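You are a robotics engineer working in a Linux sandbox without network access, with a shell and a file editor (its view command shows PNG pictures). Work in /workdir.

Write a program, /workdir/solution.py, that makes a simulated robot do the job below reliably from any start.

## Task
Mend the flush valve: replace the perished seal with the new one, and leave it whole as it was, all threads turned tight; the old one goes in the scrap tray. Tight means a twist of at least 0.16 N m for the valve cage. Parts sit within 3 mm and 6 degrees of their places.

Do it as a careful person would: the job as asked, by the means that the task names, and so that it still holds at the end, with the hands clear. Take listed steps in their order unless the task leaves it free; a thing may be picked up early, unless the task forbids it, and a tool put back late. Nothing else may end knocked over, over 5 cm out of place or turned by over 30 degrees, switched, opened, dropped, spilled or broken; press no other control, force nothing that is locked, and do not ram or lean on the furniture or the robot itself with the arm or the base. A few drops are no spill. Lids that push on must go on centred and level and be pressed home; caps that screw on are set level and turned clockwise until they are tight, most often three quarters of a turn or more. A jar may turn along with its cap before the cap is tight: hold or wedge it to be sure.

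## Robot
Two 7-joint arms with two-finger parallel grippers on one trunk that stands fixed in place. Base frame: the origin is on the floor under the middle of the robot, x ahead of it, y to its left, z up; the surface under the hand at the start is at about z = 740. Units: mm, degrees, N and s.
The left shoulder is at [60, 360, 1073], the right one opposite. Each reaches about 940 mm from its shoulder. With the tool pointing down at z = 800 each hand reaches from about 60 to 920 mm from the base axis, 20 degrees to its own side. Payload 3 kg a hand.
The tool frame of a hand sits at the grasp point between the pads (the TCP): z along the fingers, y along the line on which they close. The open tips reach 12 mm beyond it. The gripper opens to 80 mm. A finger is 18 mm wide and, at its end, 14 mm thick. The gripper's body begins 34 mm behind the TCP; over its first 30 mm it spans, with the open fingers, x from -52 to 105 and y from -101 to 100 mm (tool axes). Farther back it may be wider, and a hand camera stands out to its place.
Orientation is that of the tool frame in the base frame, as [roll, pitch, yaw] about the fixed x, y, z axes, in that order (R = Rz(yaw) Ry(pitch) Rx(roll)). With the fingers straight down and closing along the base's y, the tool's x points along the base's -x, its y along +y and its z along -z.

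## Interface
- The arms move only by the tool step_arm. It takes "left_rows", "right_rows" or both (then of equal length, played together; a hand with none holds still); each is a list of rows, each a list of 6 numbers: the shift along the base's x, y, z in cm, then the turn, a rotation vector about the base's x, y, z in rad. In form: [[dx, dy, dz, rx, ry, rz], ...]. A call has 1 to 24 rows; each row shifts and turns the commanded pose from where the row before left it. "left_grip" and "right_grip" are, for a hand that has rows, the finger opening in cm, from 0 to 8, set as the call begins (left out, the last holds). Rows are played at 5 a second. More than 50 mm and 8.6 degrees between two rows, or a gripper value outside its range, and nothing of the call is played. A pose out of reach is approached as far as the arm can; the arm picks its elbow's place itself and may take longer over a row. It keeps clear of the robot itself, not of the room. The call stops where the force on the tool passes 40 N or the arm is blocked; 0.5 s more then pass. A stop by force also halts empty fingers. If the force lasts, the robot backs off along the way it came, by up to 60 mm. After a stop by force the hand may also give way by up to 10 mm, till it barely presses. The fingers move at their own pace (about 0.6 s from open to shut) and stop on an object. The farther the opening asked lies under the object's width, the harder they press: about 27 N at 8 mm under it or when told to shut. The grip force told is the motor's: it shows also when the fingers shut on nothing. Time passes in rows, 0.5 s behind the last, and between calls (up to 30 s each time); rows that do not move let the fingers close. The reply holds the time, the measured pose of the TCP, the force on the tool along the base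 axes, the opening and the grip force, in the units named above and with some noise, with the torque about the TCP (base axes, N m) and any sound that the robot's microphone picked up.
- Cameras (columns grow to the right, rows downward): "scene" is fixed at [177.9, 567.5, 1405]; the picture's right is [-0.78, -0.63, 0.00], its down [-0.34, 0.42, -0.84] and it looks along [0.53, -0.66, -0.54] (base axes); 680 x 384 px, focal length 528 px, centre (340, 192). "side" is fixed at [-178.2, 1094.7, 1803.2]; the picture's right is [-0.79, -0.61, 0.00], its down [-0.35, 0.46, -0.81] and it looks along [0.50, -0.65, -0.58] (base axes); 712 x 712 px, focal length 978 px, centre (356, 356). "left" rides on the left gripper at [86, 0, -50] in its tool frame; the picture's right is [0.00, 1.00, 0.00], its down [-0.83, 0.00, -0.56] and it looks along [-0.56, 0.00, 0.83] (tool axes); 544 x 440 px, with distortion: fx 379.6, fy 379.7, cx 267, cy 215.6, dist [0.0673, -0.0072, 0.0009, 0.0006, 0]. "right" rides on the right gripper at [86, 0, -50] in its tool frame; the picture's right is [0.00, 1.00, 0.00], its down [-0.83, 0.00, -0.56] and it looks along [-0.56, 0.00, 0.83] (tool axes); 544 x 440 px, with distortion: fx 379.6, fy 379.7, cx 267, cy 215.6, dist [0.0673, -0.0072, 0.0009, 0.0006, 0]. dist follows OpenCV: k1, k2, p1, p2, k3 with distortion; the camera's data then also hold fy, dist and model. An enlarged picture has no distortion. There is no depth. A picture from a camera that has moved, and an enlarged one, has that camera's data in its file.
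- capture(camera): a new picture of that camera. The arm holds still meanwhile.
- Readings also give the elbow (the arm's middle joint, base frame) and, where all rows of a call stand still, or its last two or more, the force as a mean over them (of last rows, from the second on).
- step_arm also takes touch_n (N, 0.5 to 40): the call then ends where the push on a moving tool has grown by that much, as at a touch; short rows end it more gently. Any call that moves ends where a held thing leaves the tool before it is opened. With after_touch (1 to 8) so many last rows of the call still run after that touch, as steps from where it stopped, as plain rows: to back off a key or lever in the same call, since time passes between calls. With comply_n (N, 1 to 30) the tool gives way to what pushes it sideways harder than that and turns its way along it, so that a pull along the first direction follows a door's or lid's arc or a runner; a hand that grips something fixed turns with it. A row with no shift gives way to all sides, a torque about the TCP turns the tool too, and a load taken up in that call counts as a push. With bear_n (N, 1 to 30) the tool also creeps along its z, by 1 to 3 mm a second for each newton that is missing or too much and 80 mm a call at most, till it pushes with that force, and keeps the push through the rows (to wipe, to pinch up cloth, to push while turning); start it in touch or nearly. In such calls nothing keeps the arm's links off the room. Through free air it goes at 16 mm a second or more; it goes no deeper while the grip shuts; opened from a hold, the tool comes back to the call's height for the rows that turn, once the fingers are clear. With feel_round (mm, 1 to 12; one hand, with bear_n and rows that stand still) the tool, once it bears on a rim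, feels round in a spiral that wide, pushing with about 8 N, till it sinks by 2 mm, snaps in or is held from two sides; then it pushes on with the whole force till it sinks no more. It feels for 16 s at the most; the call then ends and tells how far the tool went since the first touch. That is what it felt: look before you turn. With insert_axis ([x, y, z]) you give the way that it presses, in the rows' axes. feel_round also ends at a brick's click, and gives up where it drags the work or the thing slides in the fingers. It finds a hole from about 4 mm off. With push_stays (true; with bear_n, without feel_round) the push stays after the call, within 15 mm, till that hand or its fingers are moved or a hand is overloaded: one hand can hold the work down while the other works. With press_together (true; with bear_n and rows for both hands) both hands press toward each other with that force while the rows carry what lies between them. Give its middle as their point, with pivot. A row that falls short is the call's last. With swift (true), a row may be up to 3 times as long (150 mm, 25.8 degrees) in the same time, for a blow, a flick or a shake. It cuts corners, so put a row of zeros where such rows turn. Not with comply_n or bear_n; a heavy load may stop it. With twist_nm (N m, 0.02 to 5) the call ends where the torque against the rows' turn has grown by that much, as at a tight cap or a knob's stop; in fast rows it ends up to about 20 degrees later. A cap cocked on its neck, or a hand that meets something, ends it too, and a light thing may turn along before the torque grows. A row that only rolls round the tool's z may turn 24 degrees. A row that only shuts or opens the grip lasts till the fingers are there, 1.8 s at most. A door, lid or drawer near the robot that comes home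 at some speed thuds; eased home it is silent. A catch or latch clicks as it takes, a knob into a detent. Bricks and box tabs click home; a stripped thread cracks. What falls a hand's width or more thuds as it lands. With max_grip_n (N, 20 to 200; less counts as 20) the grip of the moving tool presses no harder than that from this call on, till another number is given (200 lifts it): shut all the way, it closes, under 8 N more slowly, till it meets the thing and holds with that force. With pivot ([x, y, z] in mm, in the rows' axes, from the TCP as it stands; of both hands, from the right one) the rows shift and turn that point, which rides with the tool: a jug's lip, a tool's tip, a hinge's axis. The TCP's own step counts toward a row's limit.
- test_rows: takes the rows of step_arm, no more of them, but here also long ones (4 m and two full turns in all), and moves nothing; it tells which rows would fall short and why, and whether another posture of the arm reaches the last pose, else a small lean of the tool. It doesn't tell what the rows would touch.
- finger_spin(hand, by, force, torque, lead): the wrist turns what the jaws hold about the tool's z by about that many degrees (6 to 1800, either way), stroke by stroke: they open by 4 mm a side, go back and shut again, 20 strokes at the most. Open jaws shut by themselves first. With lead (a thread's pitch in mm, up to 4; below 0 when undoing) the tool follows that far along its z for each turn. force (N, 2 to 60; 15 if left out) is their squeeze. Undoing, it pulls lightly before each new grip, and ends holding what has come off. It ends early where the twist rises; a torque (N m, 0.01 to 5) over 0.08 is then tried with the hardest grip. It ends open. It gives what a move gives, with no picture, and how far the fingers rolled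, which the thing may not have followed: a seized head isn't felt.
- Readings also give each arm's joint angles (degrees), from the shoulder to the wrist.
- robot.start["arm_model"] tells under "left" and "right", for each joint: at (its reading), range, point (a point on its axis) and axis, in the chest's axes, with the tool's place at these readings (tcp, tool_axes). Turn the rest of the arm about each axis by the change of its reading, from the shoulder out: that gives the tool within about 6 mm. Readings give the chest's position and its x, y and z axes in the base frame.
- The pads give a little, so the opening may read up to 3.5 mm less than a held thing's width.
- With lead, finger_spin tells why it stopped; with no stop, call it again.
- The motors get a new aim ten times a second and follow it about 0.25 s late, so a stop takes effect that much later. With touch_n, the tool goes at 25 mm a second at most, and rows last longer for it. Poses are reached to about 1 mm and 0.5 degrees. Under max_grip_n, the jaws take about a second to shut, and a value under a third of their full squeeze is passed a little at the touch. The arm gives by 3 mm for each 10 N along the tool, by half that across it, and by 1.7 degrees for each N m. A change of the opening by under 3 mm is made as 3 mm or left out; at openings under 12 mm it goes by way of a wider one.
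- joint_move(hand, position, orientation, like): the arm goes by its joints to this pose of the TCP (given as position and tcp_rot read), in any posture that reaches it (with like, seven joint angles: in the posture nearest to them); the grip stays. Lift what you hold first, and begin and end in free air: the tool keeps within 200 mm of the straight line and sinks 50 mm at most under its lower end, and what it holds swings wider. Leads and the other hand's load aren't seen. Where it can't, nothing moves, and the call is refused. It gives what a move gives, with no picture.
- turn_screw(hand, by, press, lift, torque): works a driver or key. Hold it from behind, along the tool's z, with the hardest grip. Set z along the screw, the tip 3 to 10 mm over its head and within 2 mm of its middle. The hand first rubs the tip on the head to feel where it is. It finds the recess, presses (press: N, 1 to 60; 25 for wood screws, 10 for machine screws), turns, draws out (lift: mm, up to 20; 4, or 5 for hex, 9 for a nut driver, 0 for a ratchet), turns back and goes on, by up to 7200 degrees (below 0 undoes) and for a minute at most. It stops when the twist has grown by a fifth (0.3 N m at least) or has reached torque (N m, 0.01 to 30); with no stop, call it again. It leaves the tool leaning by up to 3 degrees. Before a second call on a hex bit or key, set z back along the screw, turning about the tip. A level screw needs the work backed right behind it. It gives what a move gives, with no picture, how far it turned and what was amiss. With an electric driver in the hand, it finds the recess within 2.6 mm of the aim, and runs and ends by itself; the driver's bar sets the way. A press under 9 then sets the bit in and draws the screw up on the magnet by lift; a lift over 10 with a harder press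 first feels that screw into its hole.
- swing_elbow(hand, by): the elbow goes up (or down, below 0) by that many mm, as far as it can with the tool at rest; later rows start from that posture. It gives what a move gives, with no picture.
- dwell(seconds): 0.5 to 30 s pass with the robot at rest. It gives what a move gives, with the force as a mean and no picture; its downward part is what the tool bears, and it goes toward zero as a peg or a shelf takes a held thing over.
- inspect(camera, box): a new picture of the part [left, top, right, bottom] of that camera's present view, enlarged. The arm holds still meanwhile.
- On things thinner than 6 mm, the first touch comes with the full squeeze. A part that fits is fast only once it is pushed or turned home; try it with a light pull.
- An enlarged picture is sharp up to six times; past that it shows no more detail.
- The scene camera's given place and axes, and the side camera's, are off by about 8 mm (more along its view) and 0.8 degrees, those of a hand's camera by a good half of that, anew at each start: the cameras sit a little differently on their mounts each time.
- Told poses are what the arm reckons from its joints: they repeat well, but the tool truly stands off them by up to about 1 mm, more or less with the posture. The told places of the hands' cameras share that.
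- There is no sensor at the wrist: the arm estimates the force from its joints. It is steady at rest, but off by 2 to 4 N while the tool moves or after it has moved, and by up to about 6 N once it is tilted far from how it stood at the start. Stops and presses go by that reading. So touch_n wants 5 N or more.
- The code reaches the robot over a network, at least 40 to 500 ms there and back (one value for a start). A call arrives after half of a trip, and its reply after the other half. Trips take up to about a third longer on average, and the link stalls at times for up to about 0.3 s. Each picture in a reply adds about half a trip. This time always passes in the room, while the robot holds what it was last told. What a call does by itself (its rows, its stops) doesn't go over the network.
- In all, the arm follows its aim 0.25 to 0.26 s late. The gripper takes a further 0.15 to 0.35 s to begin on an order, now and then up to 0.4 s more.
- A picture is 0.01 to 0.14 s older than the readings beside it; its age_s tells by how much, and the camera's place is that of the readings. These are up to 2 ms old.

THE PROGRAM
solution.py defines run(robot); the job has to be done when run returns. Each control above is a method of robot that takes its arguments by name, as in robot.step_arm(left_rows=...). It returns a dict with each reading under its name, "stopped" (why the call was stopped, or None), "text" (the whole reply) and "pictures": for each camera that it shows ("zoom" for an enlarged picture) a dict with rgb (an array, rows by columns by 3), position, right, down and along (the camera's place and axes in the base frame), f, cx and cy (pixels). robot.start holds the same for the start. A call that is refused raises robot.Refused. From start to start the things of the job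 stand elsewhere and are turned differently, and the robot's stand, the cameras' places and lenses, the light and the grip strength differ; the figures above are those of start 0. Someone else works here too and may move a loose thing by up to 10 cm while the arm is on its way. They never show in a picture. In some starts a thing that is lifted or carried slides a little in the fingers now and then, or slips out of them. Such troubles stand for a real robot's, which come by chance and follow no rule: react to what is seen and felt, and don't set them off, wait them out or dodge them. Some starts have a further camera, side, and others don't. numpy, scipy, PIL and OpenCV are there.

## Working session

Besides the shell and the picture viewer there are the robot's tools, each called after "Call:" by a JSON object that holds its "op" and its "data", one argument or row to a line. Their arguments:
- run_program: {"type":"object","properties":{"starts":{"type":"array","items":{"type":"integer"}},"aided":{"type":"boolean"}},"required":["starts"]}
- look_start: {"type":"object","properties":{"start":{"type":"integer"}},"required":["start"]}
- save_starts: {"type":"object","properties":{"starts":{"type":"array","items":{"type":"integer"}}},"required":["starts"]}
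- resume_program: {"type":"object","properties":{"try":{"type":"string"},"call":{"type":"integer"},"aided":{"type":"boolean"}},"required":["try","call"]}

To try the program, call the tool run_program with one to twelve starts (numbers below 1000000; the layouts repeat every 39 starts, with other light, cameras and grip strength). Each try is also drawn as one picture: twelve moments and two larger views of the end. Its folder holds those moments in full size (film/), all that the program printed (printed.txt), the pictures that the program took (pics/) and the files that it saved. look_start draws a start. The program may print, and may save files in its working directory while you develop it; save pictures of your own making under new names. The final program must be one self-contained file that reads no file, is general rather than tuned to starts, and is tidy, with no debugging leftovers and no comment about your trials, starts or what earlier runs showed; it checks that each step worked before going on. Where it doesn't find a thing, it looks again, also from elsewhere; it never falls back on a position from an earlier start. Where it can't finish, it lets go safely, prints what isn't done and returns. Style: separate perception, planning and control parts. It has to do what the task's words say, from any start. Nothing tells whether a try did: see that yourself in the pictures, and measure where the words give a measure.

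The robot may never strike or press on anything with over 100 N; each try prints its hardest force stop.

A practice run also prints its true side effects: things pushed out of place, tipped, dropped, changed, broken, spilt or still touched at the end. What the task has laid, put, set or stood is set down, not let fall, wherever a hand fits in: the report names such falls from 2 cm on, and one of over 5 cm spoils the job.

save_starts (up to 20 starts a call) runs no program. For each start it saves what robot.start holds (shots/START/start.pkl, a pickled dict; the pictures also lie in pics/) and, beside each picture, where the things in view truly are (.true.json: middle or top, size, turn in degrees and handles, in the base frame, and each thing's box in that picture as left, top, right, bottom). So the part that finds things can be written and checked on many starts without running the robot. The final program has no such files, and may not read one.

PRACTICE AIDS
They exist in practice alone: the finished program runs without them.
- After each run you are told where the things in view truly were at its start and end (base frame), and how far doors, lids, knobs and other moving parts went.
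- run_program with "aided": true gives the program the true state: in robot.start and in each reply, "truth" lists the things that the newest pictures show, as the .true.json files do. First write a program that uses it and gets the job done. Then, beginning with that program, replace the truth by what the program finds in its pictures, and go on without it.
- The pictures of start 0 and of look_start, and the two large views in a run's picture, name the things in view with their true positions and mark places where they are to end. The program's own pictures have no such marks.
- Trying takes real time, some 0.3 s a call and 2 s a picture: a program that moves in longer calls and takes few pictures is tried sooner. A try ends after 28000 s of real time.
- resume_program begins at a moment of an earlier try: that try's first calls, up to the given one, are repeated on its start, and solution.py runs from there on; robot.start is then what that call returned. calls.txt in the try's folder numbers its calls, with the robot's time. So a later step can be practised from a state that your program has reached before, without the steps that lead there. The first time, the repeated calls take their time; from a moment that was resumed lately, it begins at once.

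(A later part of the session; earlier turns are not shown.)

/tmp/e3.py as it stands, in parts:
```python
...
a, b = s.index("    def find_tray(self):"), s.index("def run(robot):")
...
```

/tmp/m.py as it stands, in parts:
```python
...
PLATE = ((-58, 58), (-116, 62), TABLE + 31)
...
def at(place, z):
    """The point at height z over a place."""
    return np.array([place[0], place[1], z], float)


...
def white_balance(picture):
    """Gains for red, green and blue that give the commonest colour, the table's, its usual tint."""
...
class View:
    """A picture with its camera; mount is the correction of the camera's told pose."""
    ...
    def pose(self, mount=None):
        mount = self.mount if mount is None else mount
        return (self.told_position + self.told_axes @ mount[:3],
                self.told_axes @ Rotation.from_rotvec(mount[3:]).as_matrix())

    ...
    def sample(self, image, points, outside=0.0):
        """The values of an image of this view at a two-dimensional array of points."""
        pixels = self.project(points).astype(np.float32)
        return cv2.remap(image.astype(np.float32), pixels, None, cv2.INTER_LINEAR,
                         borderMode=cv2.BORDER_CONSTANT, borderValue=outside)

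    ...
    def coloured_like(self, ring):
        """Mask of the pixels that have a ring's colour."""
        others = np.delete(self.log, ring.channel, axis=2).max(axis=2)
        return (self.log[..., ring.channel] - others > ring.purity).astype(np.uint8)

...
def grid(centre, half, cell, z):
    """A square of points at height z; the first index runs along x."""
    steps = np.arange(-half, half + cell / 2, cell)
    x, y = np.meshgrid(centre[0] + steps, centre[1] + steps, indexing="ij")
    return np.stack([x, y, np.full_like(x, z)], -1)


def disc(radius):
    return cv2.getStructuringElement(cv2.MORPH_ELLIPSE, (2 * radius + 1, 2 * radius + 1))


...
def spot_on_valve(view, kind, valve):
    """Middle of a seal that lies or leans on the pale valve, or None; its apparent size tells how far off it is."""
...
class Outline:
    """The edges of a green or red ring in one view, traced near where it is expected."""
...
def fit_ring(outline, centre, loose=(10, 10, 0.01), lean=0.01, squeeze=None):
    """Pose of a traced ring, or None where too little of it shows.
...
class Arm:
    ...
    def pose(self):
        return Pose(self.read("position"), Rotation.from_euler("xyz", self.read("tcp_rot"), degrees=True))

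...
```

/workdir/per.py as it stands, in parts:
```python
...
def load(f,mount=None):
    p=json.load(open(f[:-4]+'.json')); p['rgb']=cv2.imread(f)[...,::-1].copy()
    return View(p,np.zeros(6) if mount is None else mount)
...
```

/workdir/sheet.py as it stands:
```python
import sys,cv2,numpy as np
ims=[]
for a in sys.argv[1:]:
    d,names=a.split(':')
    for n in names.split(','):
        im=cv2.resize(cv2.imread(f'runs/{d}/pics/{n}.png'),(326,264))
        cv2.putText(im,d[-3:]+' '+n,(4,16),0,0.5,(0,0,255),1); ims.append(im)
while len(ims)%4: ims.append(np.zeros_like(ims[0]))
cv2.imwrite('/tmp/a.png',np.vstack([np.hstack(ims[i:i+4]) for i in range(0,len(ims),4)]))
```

View /tmp/a.png

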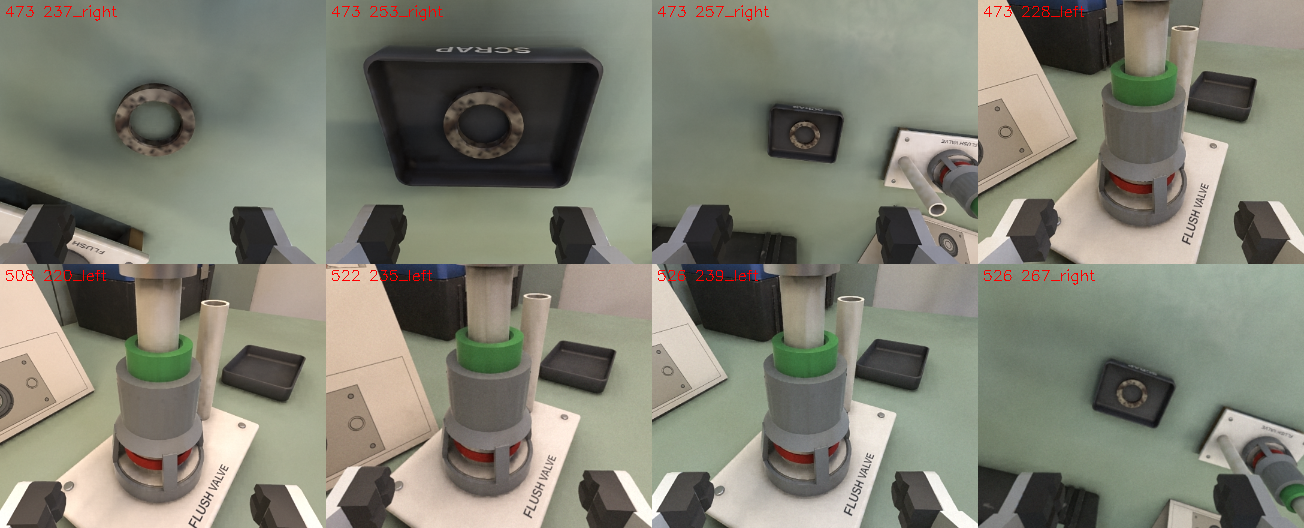

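Call:
{"op": "run_program", "data": {
  "starts": [592,594,597,598,603,606,608,609,614,615,618,619]
}}

```text
start 592: the program ran to its end; ended at 436 s after 207 calls; force stops 0; side effects: none; picture: runs/049_start592/film.png
truly, at the start (base frame, mm): new seal middle [770.0, 97.0, 744.0], turned 94.0 degrees; lift tube middle [760.0, -70.0, 856.0], turned -90.0 degrees; stop ring middle [760.0, -70.0, 874.0], turned -90.0 degrees; flush button middle [760.0, -70.0, 916.0], turned -90.0 degrees; valve cage middle [760.0, -70.0, 819.0], turned -90.0 degrees; perished seal middle [760.0, -70.0, 800.0], turned -90.0 degrees; scrap tray top [735.0, -340.0, 744.0], turned -90.0 degrees
truly, at the end (base frame, mm): new seal middle [760.0, -70.0, 800.0], turned 82.0 degrees; lift tube middle [759.0, -70.0, 856.0], turned -90.0 degrees; stop ring middle [760.0, -70.0, 874.0], turned -87.0 degrees; flush button middle [760.0, -70.0, 916.0], turned -90.0 degrees; valve cage middle [760.0, -70.0, 819.0], turned -87.0 degrees; perished seal middle [737.0, -343.0, 748.0], turned -110.0 degrees; scrap tray top [735.0, -340.0, 744.0], turned -90.0 degrees; scrap tray middle [735.0, -340.0, 752.0], turned -90.0 degrees
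truly, parts that move: tool box lid turns from 0 (shut) to 105 (open) degrees: -0 at the start, -0 to -0 on the way, -0 at the end
The valve is mended.

start 594: the program ran to its end; ended at 412 s after 206 calls; force stops 0; side effects: none; picture: runs/049_start594/film.png
truly, at the start (base frame, mm): new seal middle [507.0, 144.0, 744.0], turned 170.0 degrees; lift tube middle [610.0, 80.0, 856.0], turned -90.0 degrees; stop ring middle [610.0, 80.0, 874.0], turned -90.0 degrees; flush button middle [610.0, 80.0, 916.0], turned -90.0 degrees; valve cage middle [610.0, 80.0, 819.0], turned -90.0 degrees; perished seal middle [610.0, 80.0, 800.0], turned -90.0 degrees; scrap tray top [585.0, -190.0, 744.0], turned -90.0 degrees; scrap tray middle [585.0, -190.0, 752.0], turned -90.0 degrees
truly, at the end (base frame, mm): new seal middle [610.0, 80.0, 800.0], turned 158.0 degrees; lift tube middle [610.0, 80.0, 856.0], turned -90.0 degrees; stop ring middle [610.0, 80.0, 874.0], turned -89.0 degrees; flush button middle [610.0, 80.0, 916.0], turned -90.0 degrees; valve cage middle [610.0, 80.0, 819.0], turned -87.0 degrees; perished seal middle [586.0, -192.0, 748.0], turned -145.0 degrees; scrap tray top [585.0, -190.0, 744.0], turned -90.0 degrees; scrap tray middle [585.0, -190.0, 752.0], turned -90.0 degrees
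truly, parts that move: tool box lid turns from 0 (shut) to 105 (open) degrees: -0 at the start, -0 to -0 on the way, -0 at the end
The valve is mended.

start 597: the program ran to its end; ended at 420 s after 217 calls; force stops 0; side effects: none; picture: runs/049_start597/film.png
truly, at the start (base frame, mm): new seal middle [818.0, 306.0, 744.0], turned 74.0 degrees; lift tube middle [810.0, 130.0, 856.0], turned -90.0 degrees; stop ring middle [810.0, 130.0, 874.0], turned -90.0 degrees; flush button middle [810.0, 130.0, 916.0], turned -90.0 degrees; valve cage middle [810.0, 130.0, 819.0], turned -90.0 degrees; perished seal middle [810.0, 130.0, 800.0], turned -90.0 degrees; scrap tray top [785.0, -140.0, 744.0], turned -90.0 degrees
truly, at the end (base frame, mm): new seal middle [810.0, 130.0, 800.0], turned 60.0 degrees; lift tube middle [810.0, 130.0, 856.0], turned -91.0 degrees; stop ring middle [810.0, 130.0, 874.0], turned -86.0 degrees; flush button middle [810.0, 129.0, 916.0], turned -91.0 degrees; valve cage middle [810.0, 130.0, 819.0], turned -85.0 degrees; perished seal middle [786.0, -140.0, 748.0], turned -128.0 degrees; scrap tray top [785.0, -140.0, 744.0], turned -90.0 degrees; scrap tray middle [785.0, -140.0, 752.0], turned -90.0 degrees
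truly, parts that move: tool box lid turns from 0 (shut) to 105 (open) degrees: -0 at the start, -0 to -0 on the way, -0 at the end
The valve is mended.

start 598: the program ran to its end; ended at 468 s after 217 calls; force stops 0; side effects: none; picture: runs/049_start598/film.png
truly, at the start (base frame, mm): new seal middle [608.0, 23.0, 744.0], turned -54.0 degrees; lift tube middle [760.0, 80.0, 856.0], turned -90.0 degrees; stop ring middle [760.0, 80.0, 874.0], turned -90.0 degrees; flush button middle [760.0, 80.0, 916.0], turned -90.0 degrees; valve cage middle [760.0, 80.0, 819.0], turned -90.0 degrees; perished seal middle [760.0, 80.0, 800.0], turned -90.0 degrees; scrap tray top [735.0, -190.0, 744.0], turned -90.0 degrees; scrap tray middle [735.0, -190.0, 752.0], turned -90.0 degrees
truly, at the end (base frame, mm): new seal middle [760.0, 80.0, 800.0], turned -72.0 degrees; lift tube middle [760.0, 79.0, 856.0], turned -93.0 degrees; stop ring middle [760.0, 80.0, 874.0], turned -101.0 degrees; flush button middle [760.0, 79.0, 916.0], turned -92.0 degrees; valve cage middle [760.0, 80.0, 819.0], turned -107.0 degrees; perished seal middle [737.0, -192.0, 748.0], turned -127.0 degrees; scrap tray top [735.0, -190.0, 744.0], turned -90.0 degrees; scrap tray middle [735.0, -190.0, 752.0], turned -90.0 degrees
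truly, parts that move: tool box lid turns from 0 (shut) to 105 (open) degrees: -0 at the start, -0 to -0 on the way, -0 at the end
The valve is mended.

start 603: the program ran to its end; ended at 407 s after 212 calls; force stops 0; side effects: none; picture: runs/049_start603/film.png
truly, at the start (base frame, mm): new seal middle [487.0, 0.0, 744.0], turned -53.0 degrees; lift tube middle [660.0, 30.0, 856.0], turned -90.0 degrees; stop ring middle [660.0, 30.0, 874.0], turned -90.0 degrees; flush button middle [660.0, 30.0, 916.0], turned -90.0 degrees; valve cage middle [660.0, 30.0, 819.0], turned -90.0 degrees; perished seal middle [660.0, 30.0, 800.0], turned -90.0 degrees; scrap tray top [635.0, -240.0, 744.0], turned -90.0 degrees; scrap tray middle [635.0, -240.0, 752.0], turned -90.0 degrees
truly, at the end (base frame, mm): new seal middle [660.0, 30.0, 800.0], turned -60.0 degrees; lift tube middle [660.0, 30.0, 856.0], turned -90.0 degrees; stop ring middle [660.0, 30.0, 874.0], turned -81.0 degrees; flush button middle [661.0, 30.0, 916.0], turned -90.0 degrees; valve cage middle [660.0, 30.0, 819.0], turned -86.0 degrees; perished seal middle [635.0, -244.0, 748.0], turned -135.0 degrees; scrap tray top [635.0, -240.0, 744.0], turned -90.0 degrees; scrap tray middle [635.0, -240.0, 752.0], turned -90.0 degrees
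truly, parts that move: tool box lid turns from 0 (shut) to 105 (open) degrees: -0 at the start, -0 to -0 on the way, -0 at the end
The valve is mended.

start 606: the program ran to its end; ended at 484 s after 227 calls; force stops 0; side effects: none; picture: runs/049_start606/film.png
truly, at the start (base frame, mm): new seal middle [750.0, 132.0, 744.0], turned 101.0 degrees; lift tube middle [660.0, 130.0, 856.0], turned -90.0 degrees; stop ring middle [660.0, 130.0, 874.0], turned -90.0 degrees; flush button middle [660.0, 130.0, 916.0], turned -90.0 degrees; valve cage middle [660.0, 130.0, 819.0], turned -90.0 degrees; perished seal middle [660.0, 130.0, 800.0], turned -90.0 degrees; scrap tray top [635.0, -140.0, 744.0], turned -90.0 degrees; scrap tray middle [635.0, -140.0, 752.0], turned -90.0 degrees
truly, at the end (base frame, mm): new seal middle [660.0, 130.0, 800.0], turned -142.0 degrees; lift tube middle [660.0, 129.0, 856.0], turned -92.0 degrees; stop ring middle [660.0, 130.0, 874.0], turned -80.0 degrees; flush button middle [660.0, 129.0, 916.0], turned -94.0 degrees; valve cage middle [660.0, 130.0, 819.0], turned -82.0 degrees; perished seal middle [638.0, -140.0, 748.0], turned -134.0 degrees; scrap tray top [635.0, -140.0, 744.0], turned -90.0 degrees; scrap tray middle [635.0, -140.0, 752.0], turned -90.0 degrees
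truly, parts that move: tool box lid turns from 0 (shut) to 105 (open) degrees: -0 at the start, -0 to -0 on the way, -0 at the end
The valve is mended.

start 608: the program ran to its end; ended at 765 s after 401 calls; force stops 1, the hardest at 46 N; side effects: none; picture: runs/049_start608/film.png
truly, at the start (base frame, mm): new seal middle [743.0, -89.0, 744.0], turned 0.0 degrees; lift tube middle [610.0, -20.0, 856.0], turned -90.0 degrees; stop ring middle [610.0, -20.0, 874.0], turned -90.0 degrees; flush button middle [610.0, -20.0, 916.0], turned -90.0 degrees; valve cage middle [610.0, -20.0, 819.0], turned -90.0 degrees; perished seal middle [610.0, -20.0, 800.0], turned -90.0 degrees; scrap tray top [585.0, -290.0, 744.0], turned -90.0 degrees; scrap tray middle [585.0, -290.0, 752.0], turned -90.0 degrees
truly, at the end (base frame, mm): new seal middle [611.0, -21.0, 800.0], turned 22.0 degrees; lift tube middle [610.0, -19.0, 856.0], turned -93.0 degrees; stop ring middle [610.0, -20.0, 880.0], turned 13.0 degrees; flush button middle [610.0, -19.0, 916.0], turned -89.0 degrees; valve cage middle [610.0, -20.0, 825.0], turned 11.0 degrees; perished seal middle [638.0, -75.0, 776.0], turned -169.0 degrees; scrap tray top [585.0, -290.0, 744.0], turned -90.0 degrees; scrap tray middle [585.0, -290.0, 752.0], turned -90.0 degrees; leaflet middle [921.0, 65.0, 873.0], turned -93.0 degrees
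truly, parts that move: tool box lid turns from 0 (shut) to 105 (open) degrees: -0 at the start, -0 to -0 on the way, -0 at the end
Something has slipped from the left hand.
Stopped: the cage is not back at its height.
Not done: lay the old seal in the scrap tray; put the valve together, tight.

start 609: the program ran to its end; ended at 377 s after 206 calls; force stops 0; side effects: none; picture: runs/049_start609/film.png
truly, at the start (base frame, mm): new seal middle [662.0, 126.0, 744.0], turned 113.0 degrees; lift tube middle [610.0, -20.0, 856.0], turned -90.0 degrees; stop ring middle [610.0, -20.0, 874.0], turned -90.0 degrees; flush button middle [610.0, -20.0, 916.0], turned -90.0 degrees; valve cage middle [610.0, -20.0, 819.0], turned -90.0 degrees; perished seal middle [610.0, -20.0, 800.0], turned -90.0 degrees; scrap tray top [585.0, -290.0, 744.0], turned -90.0 degrees; scrap tray middle [585.0, -290.0, 752.0], turned -90.0 degrees
truly, at the end (base frame, mm): new seal middle [610.0, -20.0, 800.0], turned 120.0 degrees; lift tube middle [610.0, -20.0, 856.0], turned -90.0 degrees; stop ring middle [610.0, -20.0, 874.0], turned -89.0 degrees; flush button middle [610.0, -20.0, 916.0], turned -90.0 degrees; valve cage middle [610.0, -20.0, 819.0], turned -87.0 degrees; perished seal middle [590.0, -290.0, 748.0], turned -165.0 degrees; scrap tray top [585.0, -290.0, 744.0], turned -90.0 degrees; scrap tray middle [585.0, -290.0, 752.0], turned -90.0 degrees
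truly, parts that move: tool box lid turns from 0 (shut) to 105 (open) degrees: -0 at the start, -0 to -0 on the way, -0 at the end
The valve is mended.

start 614: the program ran to its end; ended at 395 s after 205 calls; force stops 0; side effects: none; picture: runs/049_start614/film.png
truly, at the start (base frame, mm): new seal middle [847.0, 100.0, 744.0], turned 92.0 degrees; lift tube middle [760.0, -20.0, 856.0], turned -90.0 degrees; stop ring middle [760.0, -20.0, 874.0], turned -90.0 degrees; flush button middle [760.0, -20.0, 916.0], turned -90.0 degrees; valve cage middle [760.0, -20.0, 819.0], turned -90.0 degrees; perished seal middle [760.0, -20.0, 800.0], turned -90.0 degrees; scrap tray top [735.0, -290.0, 744.0], turned -90.0 degrees; scrap tray middle [735.0, -290.0, 752.0], turned -90.0 degrees
truly, at the end (base frame, mm): new seal middle [760.0, -20.0, 800.0], turned 83.0 degrees; lift tube middle [760.0, -20.0, 856.0], turned -91.0 degrees; stop ring middle [760.0, -20.0, 874.0], turned -88.0 degrees; flush button middle [760.0, -21.0, 916.0], turned -90.0 degrees; valve cage middle [760.0, -20.0, 819.0], turned -89.0 degrees; perished seal middle [736.0, -293.0, 748.0], turned -122.0 degrees; scrap tray top [735.0, -290.0, 744.0], turned -90.0 degrees; scrap tray middle [735.0, -290.0, 752.0], turned -90.0 degrees
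truly, parts that move: tool box lid turns from 0 (shut) to 105 (open) degrees: -0 at the start, -0 to -0 on the way, -0 at the end
The valve is mended.

start 615: the program ran to its end; ended at 400 s after 226 calls; force stops 0; side effects: none; picture: runs/049_start615/film.png
truly, at the start (base frame, mm): new seal middle [785.0, 290.0, 744.0], turned -176.0 degrees; lift tube middle [810.0, 130.0, 856.0], turned -90.0 degrees; stop ring middle [810.0, 130.0, 874.0], turned -90.0 degrees; flush button middle [810.0, 130.0, 916.0], turned -90.0 degrees; valve cage middle [810.0, 130.0, 819.0], turned -90.0 degrees; perished seal middle [810.0, 130.0, 800.0], turned -90.0 degrees; scrap tray top [785.0, -140.0, 744.0], turned -90.0 degrees
truly, at the end (base frame, mm): new seal middle [810.0, 130.0, 800.0], turned 171.0 degrees; lift tube middle [810.0, 130.0, 856.0], turned -90.0 degrees; stop ring middle [810.0, 130.0, 874.0], turned -81.0 degrees; flush button middle [810.0, 130.0, 916.0], turned -90.0 degrees; valve cage middle [810.0, 130.0, 819.0], turned -82.0 degrees; perished seal middle [789.0, -140.0, 748.0], turned -130.0 degrees; scrap tray top [785.0, -140.0, 744.0], turned -90.0 degrees; scrap tray middle [785.0, -140.0, 752.0], turned -90.0 degrees
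truly, parts that move: tool box lid turns from 0 (shut) to 105 (open) degrees: -0 at the start, -0 to -0 on the way, -0 at the end
The valve is mended.

start 618: the program ran to its end; ended at 476 s after 210 calls; force stops 0; side effects: none; picture: runs/049_start618/film.png
truly, at the start (base frame, mm): new seal middle [566.0, 180.0, 744.0], turned -110.0 degrees; lift tube middle [660.0, -70.0, 856.0], turned -90.0 degrees; stop ring middle [660.0, -70.0, 874.0], turned -90.0 degrees; flush button middle [660.0, -70.0, 916.0], turned -90.0 degrees; valve cage middle [660.0, -70.0, 819.0], turned -90.0 degrees; perished seal middle [660.0, -70.0, 800.0], turned -90.0 degrees; scrap tray top [635.0, -340.0, 744.0], turned -90.0 degrees; scrap tray middle [635.0, -340.0, 752.0], turned -90.0 degrees
truly, at the end (base frame, mm): new seal middle [660.0, -70.0, 800.0], turned -120.0 degrees; lift tube middle [660.0, -70.0, 856.0], turned -91.0 degrees; stop ring middle [660.0, -70.0, 874.0], turned -87.0 degrees; flush button middle [660.0, -69.0, 916.0], turned -92.0 degrees; valve cage middle [660.0, -70.0, 819.0], turned -86.0 degrees; perished seal middle [638.0, -342.0, 748.0], turned -119.0 degrees; scrap tray top [635.0, -340.0, 744.0], turned -90.0 degrees; scrap tray middle [635.0, -340.0, 752.0], turned -90.0 degrees
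truly, parts that move: tool box lid turns from 0 (shut) to 105 (open) degrees: -0 at the start, -0 to -0 on the way, -0 at the end
The valve is mended.

start 619: the program ran to its end; ended at 436 s after 208 calls; force stops 0; side effects: none; picture: runs/049_start619/film.png
truly, at the start (base frame, mm): new seal middle [598.0, 35.0, 744.0], turned 126.0 degrees; lift tube middle [760.0, 30.0, 856.0], turned -90.0 degrees; stop ring middle [760.0, 30.0, 874.0], turned -90.0 degrees; flush button middle [760.0, 30.0, 916.0], turned -90.0 degrees; valve cage middle [760.0, 30.0, 819.0], turned -90.0 degrees; perished seal middle [760.0, 30.0, 800.0], turned -90.0 degrees; scrap tray top [735.0, -240.0, 744.0], turned -90.0 degrees; scrap tray middle [735.0, -240.0, 752.0], turned -90.0 degrees
truly, at the end (base frame, mm): new seal middle [760.0, 30.0, 800.0], turned 116.0 degrees; lift tube middle [760.0, 30.0, 856.0], turned -90.0 degrees; stop ring middle [760.0, 29.0, 874.0], turned -89.0 degrees; flush button middle [760.0, 30.0, 916.0], turned -89.0 degrees; valve cage middle [760.0, 30.0, 819.0], turned -88.0 degrees; perished seal middle [738.0, -241.0, 748.0], turned -133.0 degrees; scrap tray top [735.0, -240.0, 744.0], turned -90.0 degrees; scrap tray middle [735.0, -240.0, 752.0], turned -90.0 degrees
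truly, parts that move: tool box lid turns from 0 (shut) to 105 (open) degrees: -0 at the start, -0 to -0 on the way, -0 at the end
The valve is mended.
```

```bash
cd /workdir; rm -rf src_049; cp -r src src_049; cp solution.py /tmp/final_049.py; cp solution.py final_049.py.bak; cat > pat.py <<'EOF'
import sys,re
for d in sys.argv[1:]:
    L=[l.split() for l in open(f'runs/{d}/calls.txt')]; out=[]; run=0
    for n,t,_,name in (l[:4] for l in L):
        if name=='step_arm': run+=1; continue
        if name=='dwell': continue
        if run: out.append(f'({run})'); run=0
        out.append(('C' if name=='capture' else 'J')+n)
    print(d,' '.join(out))
EOF
python3 pat.py 049_start608; ls runs/049_start608/pics/*.png | xargs -n1 basename | sed 's/.png//' | tail -n +5 | tr '\n' ' '
```

```text
049_start608 (2) C4 (1) C7 (2) C11 (1) C14 (1) C17 (3) C22 J23 (1) C26 (44) J71 (1) C74 (1) C77 J78 (1) C81 (16) C101 (1) C104 (1) C107 (1) C110 (2) C114 (1) C117 (1) C120 (1) C123 (1) C126 (2) C130 (1) C133 (1) C136 (3) C141 (7) C150 (1) C153 (1) C156 (1) C159 (10) C173 (1) C176 (2) C180 (1) C183 (1) C186 (3) C191 (5) C198 (1) C201 (1) C204 (1) C207 (10) C221 (1) C224 (2) C228 (1) C231 (1) C234 (3) C239 (5) C246 (1) C249 (1) C252 (1) C255 (10) C269 (1) C272 (2) C276 (1) C279 (1) C282 (3) C287 (5) C294 (1) C297 (4) C303 (4) C309 (5) C316 (5) C323 (4) C329 (4) C335 (1) J337 (1) J339 (28) C369 (10) C381 (14) C397
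005_left 008_left 013_left 017_left 021_left 027_left 032_left 097_left 101_right 105_right 129_left 133_left 136_left 139_left 144_left 147_left 150_left 154_left 157_left 161_left 165_left 168_left 173_left 183_left 187_left 190_left 193_left 209_left 212_left 216_left 220_left 223_left 228_left 236_left 239_left 242_left 245_left 261_left 264_left 268_left 271_left 274_left 280_left 287_left 290_left 294_left 297_left 312_left 315_left 319_left 322_left 326_left 331_left 338_left 341_left 348_left 354_left 362_left 369_left 376_left 382_left 419_left 431_left 448_left 
```

```bash
cd /workdir && python3 sheet.py 049_start608:129_left,133_left,136_left,139_left,144_left,168_left,183_left,187_left,190_left,209_left,331_left,348_left,354_left,382_left,419_left,448_left
```

```text
(no output)
```

View /tmp/a.png

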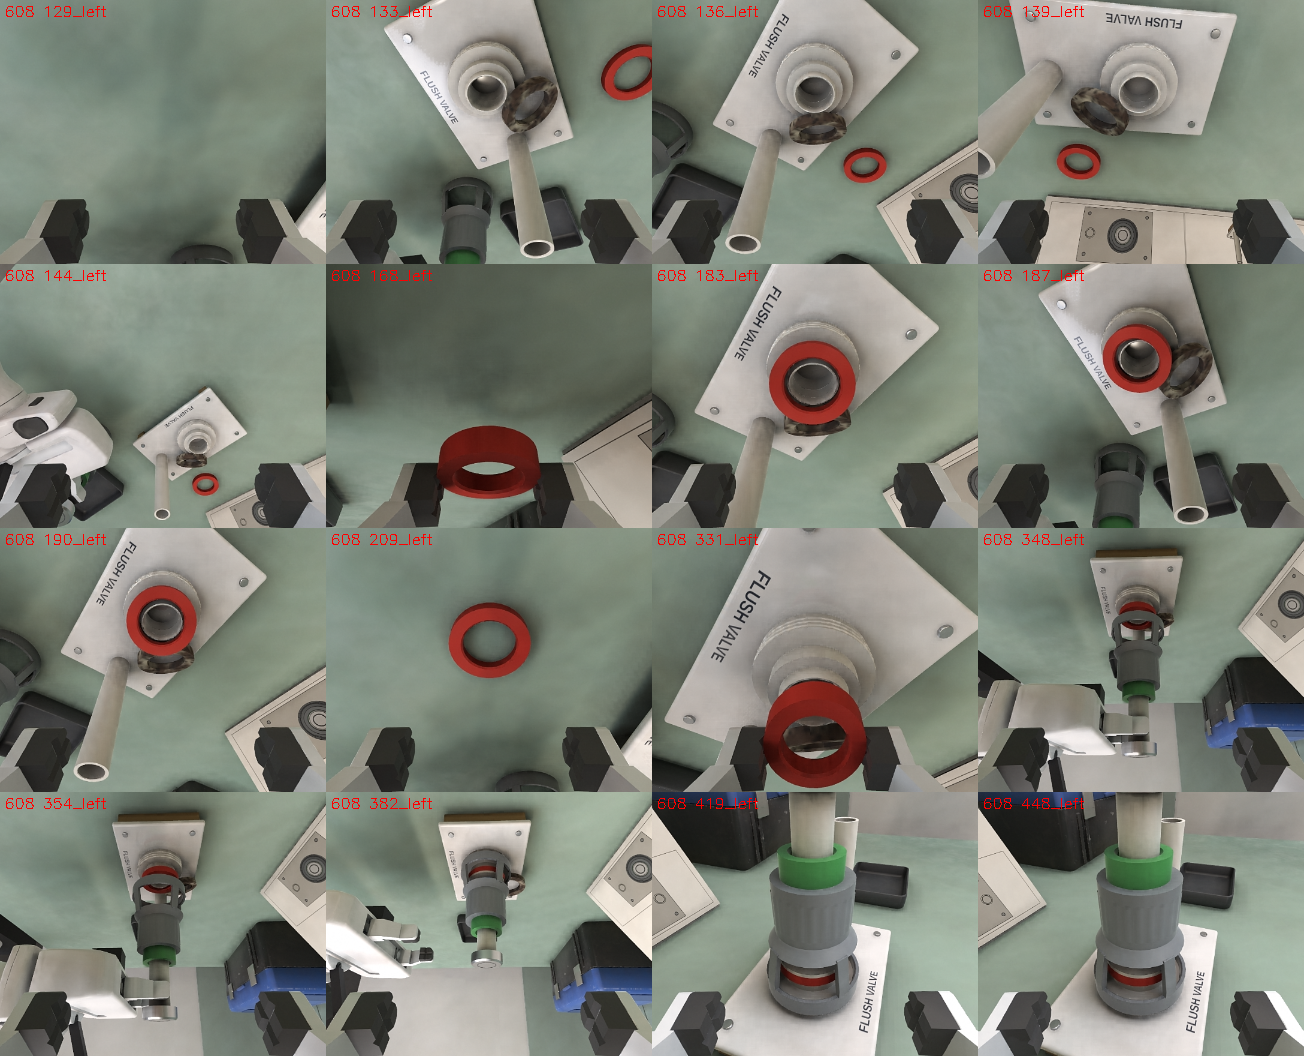

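```bash
cd /workdir && cat > viewof.py <<'EOF'
import json,cv2,numpy as np,importlib.util
spec=importlib.util.spec_from_file_location('sol','/tmp/m.py'); S=importlib.util.module_from_spec(spec); spec.loader.exec_module(S)
def pic(run,name):
    p=json.load(open(f'runs/{run}/pics/{name}.json')); p['rgb']=cv2.imread(f'runs/{run}/pics/{name}.png')[...,::-1]; return p
def view(run,name,first=None):
    return S.View(pic(run,name),S.white_balance(pic(first or run,'000_'+name.split('_')[1])))
EOF
cat > /tmp/d1.py <<'EOF'
from viewof import *
np.set_printoptions(precision=2,suppress=True)
R='049_start608'; valve=np.array([610,-20,740.]); ims=[]
for n in ('133_left','136_left','139_left'):
    v=view(R,n); print(n,S.spot_on_valve(v,S.OLD,valve))
    mask=v.coloured_like(S.SEAL)
    colour=cv2.GaussianBlur(v.log,(0,0),1.2); plate=np.median(v.sample(colour,S.grid(valve,50,4.0,S.PLATE[2])),axis=(0,1))
    r,g,b=cv2.split(colour-plate)
    brown=(3*(r-b)-g>0.5)&(r>g-0.05)&(r>b+0.03)
    m=(brown&(cv2.dilate(mask,S.disc(4))==0)).astype(np.uint8)
    m2=cv2.morphologyEx(cv2.morphologyEx(m,cv2.MORPH_OPEN,S.disc(3)),cv2.MORPH_CLOSE,S.disc(8))
    eye,axes=v.pose()
    for c in cv2.findContours(m2,cv2.RETR_EXTERNAL,cv2.CHAIN_APPROX_SIMPLE)[0]:
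        rays=v.rays(cv2.convexHull(c))@axes.T; rays/=np.linalg.norm(rays,axis=1,keepdims=True); sp=np.linalg.norm(rays[:,None]-rays,axis=2).max(); M=cv2.moments(cv2.convexHull(c))
        if M['m00']>300:
            way=axes@v.rays([[M['m10']/M['m00'],M['m01']/M['m00']]])[0]; print('  ',round(M['m00']),round(M['m00']/(v.focal*sp)**2,2),eye+way/np.linalg.norm(way)*55.8/sp)
    im=np.clip(v.rgb,0,255).astype(np.uint8)[...,::-1].copy(); im[m>0]=(255,255,0); im[(m2>0)&(m==0)]=(255,0,0); ims.append(cv2.resize(im,(326,264)))
seat=S.at(valve,S.SEAL_ON_SEAT)
for n in ('183_left','236_left','287_left','338_left'):
    v=view(R,n); o=S.Outline(v,S.SEAL,seat,14); print(n,S.fit_ring(o,seat))
v=view(R,'183_left'); im=np.clip(v.rgb,0,255).astype(np.uint8)[...,::-1].copy(); im[v.coloured_like(S.SEAL)>0]=(255,255,0); ims.append(cv2.resize(im,(326,264)))
cv2.imwrite('/tmp/a.png',np.hstack(ims))
EOF
PYTHONPATH=/workdir python3 /tmp/d1.py
```

```text
Traceback (most recent call last):
  File "/tmp/d1.py", line 1, in <module>
    from viewof import *
  File "/workdir/viewof.py", line 1, in <module>
    import json,cv2,numpy as np,importlib.util
ModuleNotFoundError: No module named 'cv2'
```

View /tmp/a.png

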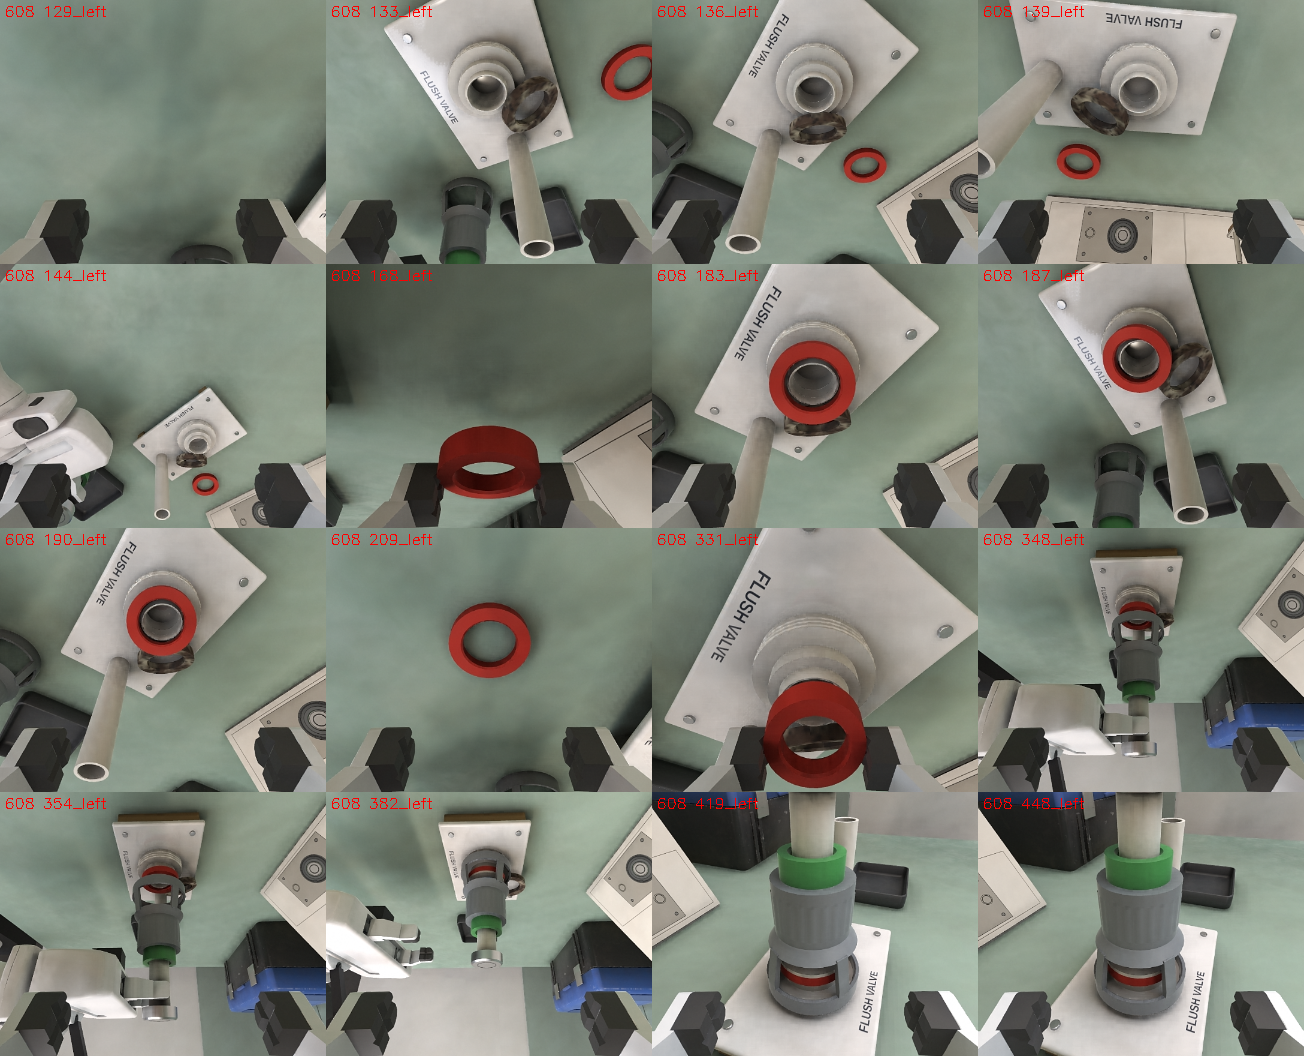

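```bash
cd /workdir && cp /tmp/d1.py d1.py && python3 d1.py
```

```text
133_left None
   556 0.77 [ 499.95 -621.44  609.01]
   2421 0.88 [ 690.68 -286.87  769.45]
   19280 0.45 [639.07  12.75 882.51]
136_left None
   659 0.7 [ 744.16 -526.85  642.56]
   2496 0.76 [851.66 -72.92 783.02]
   10054 0.58 [606.08 -21.12 838.6 ]
139_left None
   2296 0.45 [ 764.24 -116.07  826.04]
   8264 0.59 [609.95 -43.24 818.24]
183_left Fit(centre=array([607.54, -16.63, 800.5 ]), normal=array([-0.,  0.,  1.]), error=2.900768662300692)
236_left Fit(centre=array([608.06, -16.64, 800.5 ]), normal=array([-0.,  0.,  1.]), error=2.668222630975132)
287_left Fit(centre=array([607.22, -15.97, 800.5 ]), normal=array([-0.,  0.,  1.]), error=2.5382655731838333)
338_left Fit(centre=array([608.42, -16.88, 800.5 ]), normal=array([-0.,  0.,  1.]), error=0.442352700811418)
```

View /tmp/a.png

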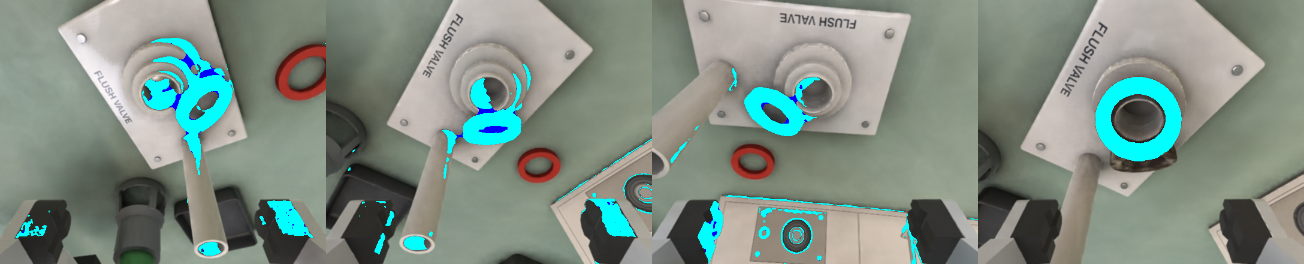

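```bash
cd /workdir && for f in $(grep -l "find_on_valve" runs/*/log.txt); do echo "$f $(grep -- '-> find_on_valve' $f | sed 's/.*valve: //' | tr '\n' ' ')"; done | cut -c1-200; sed -n '/def dev_run/,$p' exp/askew.py | cut -c1-200
```

```text
runs/033_start198/log.txt [611.08  32.45 802.7 ] [616.7   18.19 799.02] [597.99  22.82 800.28] [655.79  12.81 796.51] [654.13   2.34 796.12] [653.97  -1.24 795.82] [642.82 -13.94 797.4 ] [644.21 -16.9
runs/033_start202/log.txt [755.99 -76.76 800.43] [757.05 -76.82 800.78] [752.41 -55.13 800.4 ] [773.08 -55.67 797.82] 
runs/033_start212/log.txt [760.93  31.62 802.92] [767.54  16.95 798.3 ] [745.19  20.95 798.78] [794.33  29.27 789.52] [792.5   34.96 789.74] [728.32  82.87 777.17] [769.4   79.11 784.38] 
runs/033_start214/log.txt [606.41  69.73 800.1 ] [599.38  93.83 801.41] [619.8   89.57 801.23] [577.5   83.38 792.62] [687.41  72.33 759.19] [573.55  55.97 787.92] [570.43  47.66 783.2 ] 
runs/033_start216/log.txt [667.35 118.43 798.88] [649.22 122.68 799.8 ] [705.35 115.06 795.97] 
runs/033_start225/log.txt [813.71 134.39 803.56] [816.48 118.05 799.67] [795.49 121.95 799.33] 
runs/034_start246/log.txt [806.12 131.96 806.33] 
def dev_run(robot):
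    job = Job(robot); job.survey(); job.open_valve(); job.remove_old_seal()
    arm = job.left; lower = Job.lower_on_seat; state = {}
    def biased(self, hold):
        b = state.pop('bias', (0, 0))
        ok = lower(self, hold._replace(offset=hold.offset)) if b == (0, 0) else None
        if ok is None:
            held = Job.held_offset
            Job.held_offset = lambda s, h: (lambda o: None if o is None else o - np.array([b[0], b[1], 0]))(held(s, h))
            try: ok = lower(self, hold)
            finally: Job.held_offset = held
        state['n'] = state.get('n', 0) + 1
        return ok
    Job.lower_on_seat = biased
    seated = Job.is_seated
    def noted(self):
        r = seated(self); state.setdefault('seen', []).append(int(r)); return r
    Job.is_seated = noted
    for b in BIASES[int(abs(job.valve[0] + job.valve[1]) / 50 + .5) % 3]:
        state.clear(); state['bias'] = b
        try: job.fit_new_seal()
        except Trouble as e: print(b, state['seen'], e); return
        print(b, state['seen'], end='; ')
        for _ in range(3):
            if job.lift_off_valve(NEW, job.seat): break
BIASES = [[(5, 0), (0, -10), (-16, 0), (20, 20), (0, 45), (-45, 0)], [(0, 5), (-10, 0), (0, -16), (-20, 20), (45, 0), (30, 30)], [(-5, -5), (10, 0), (0, 16), (20, -20), (-35, 35), (0, -40)]]
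```

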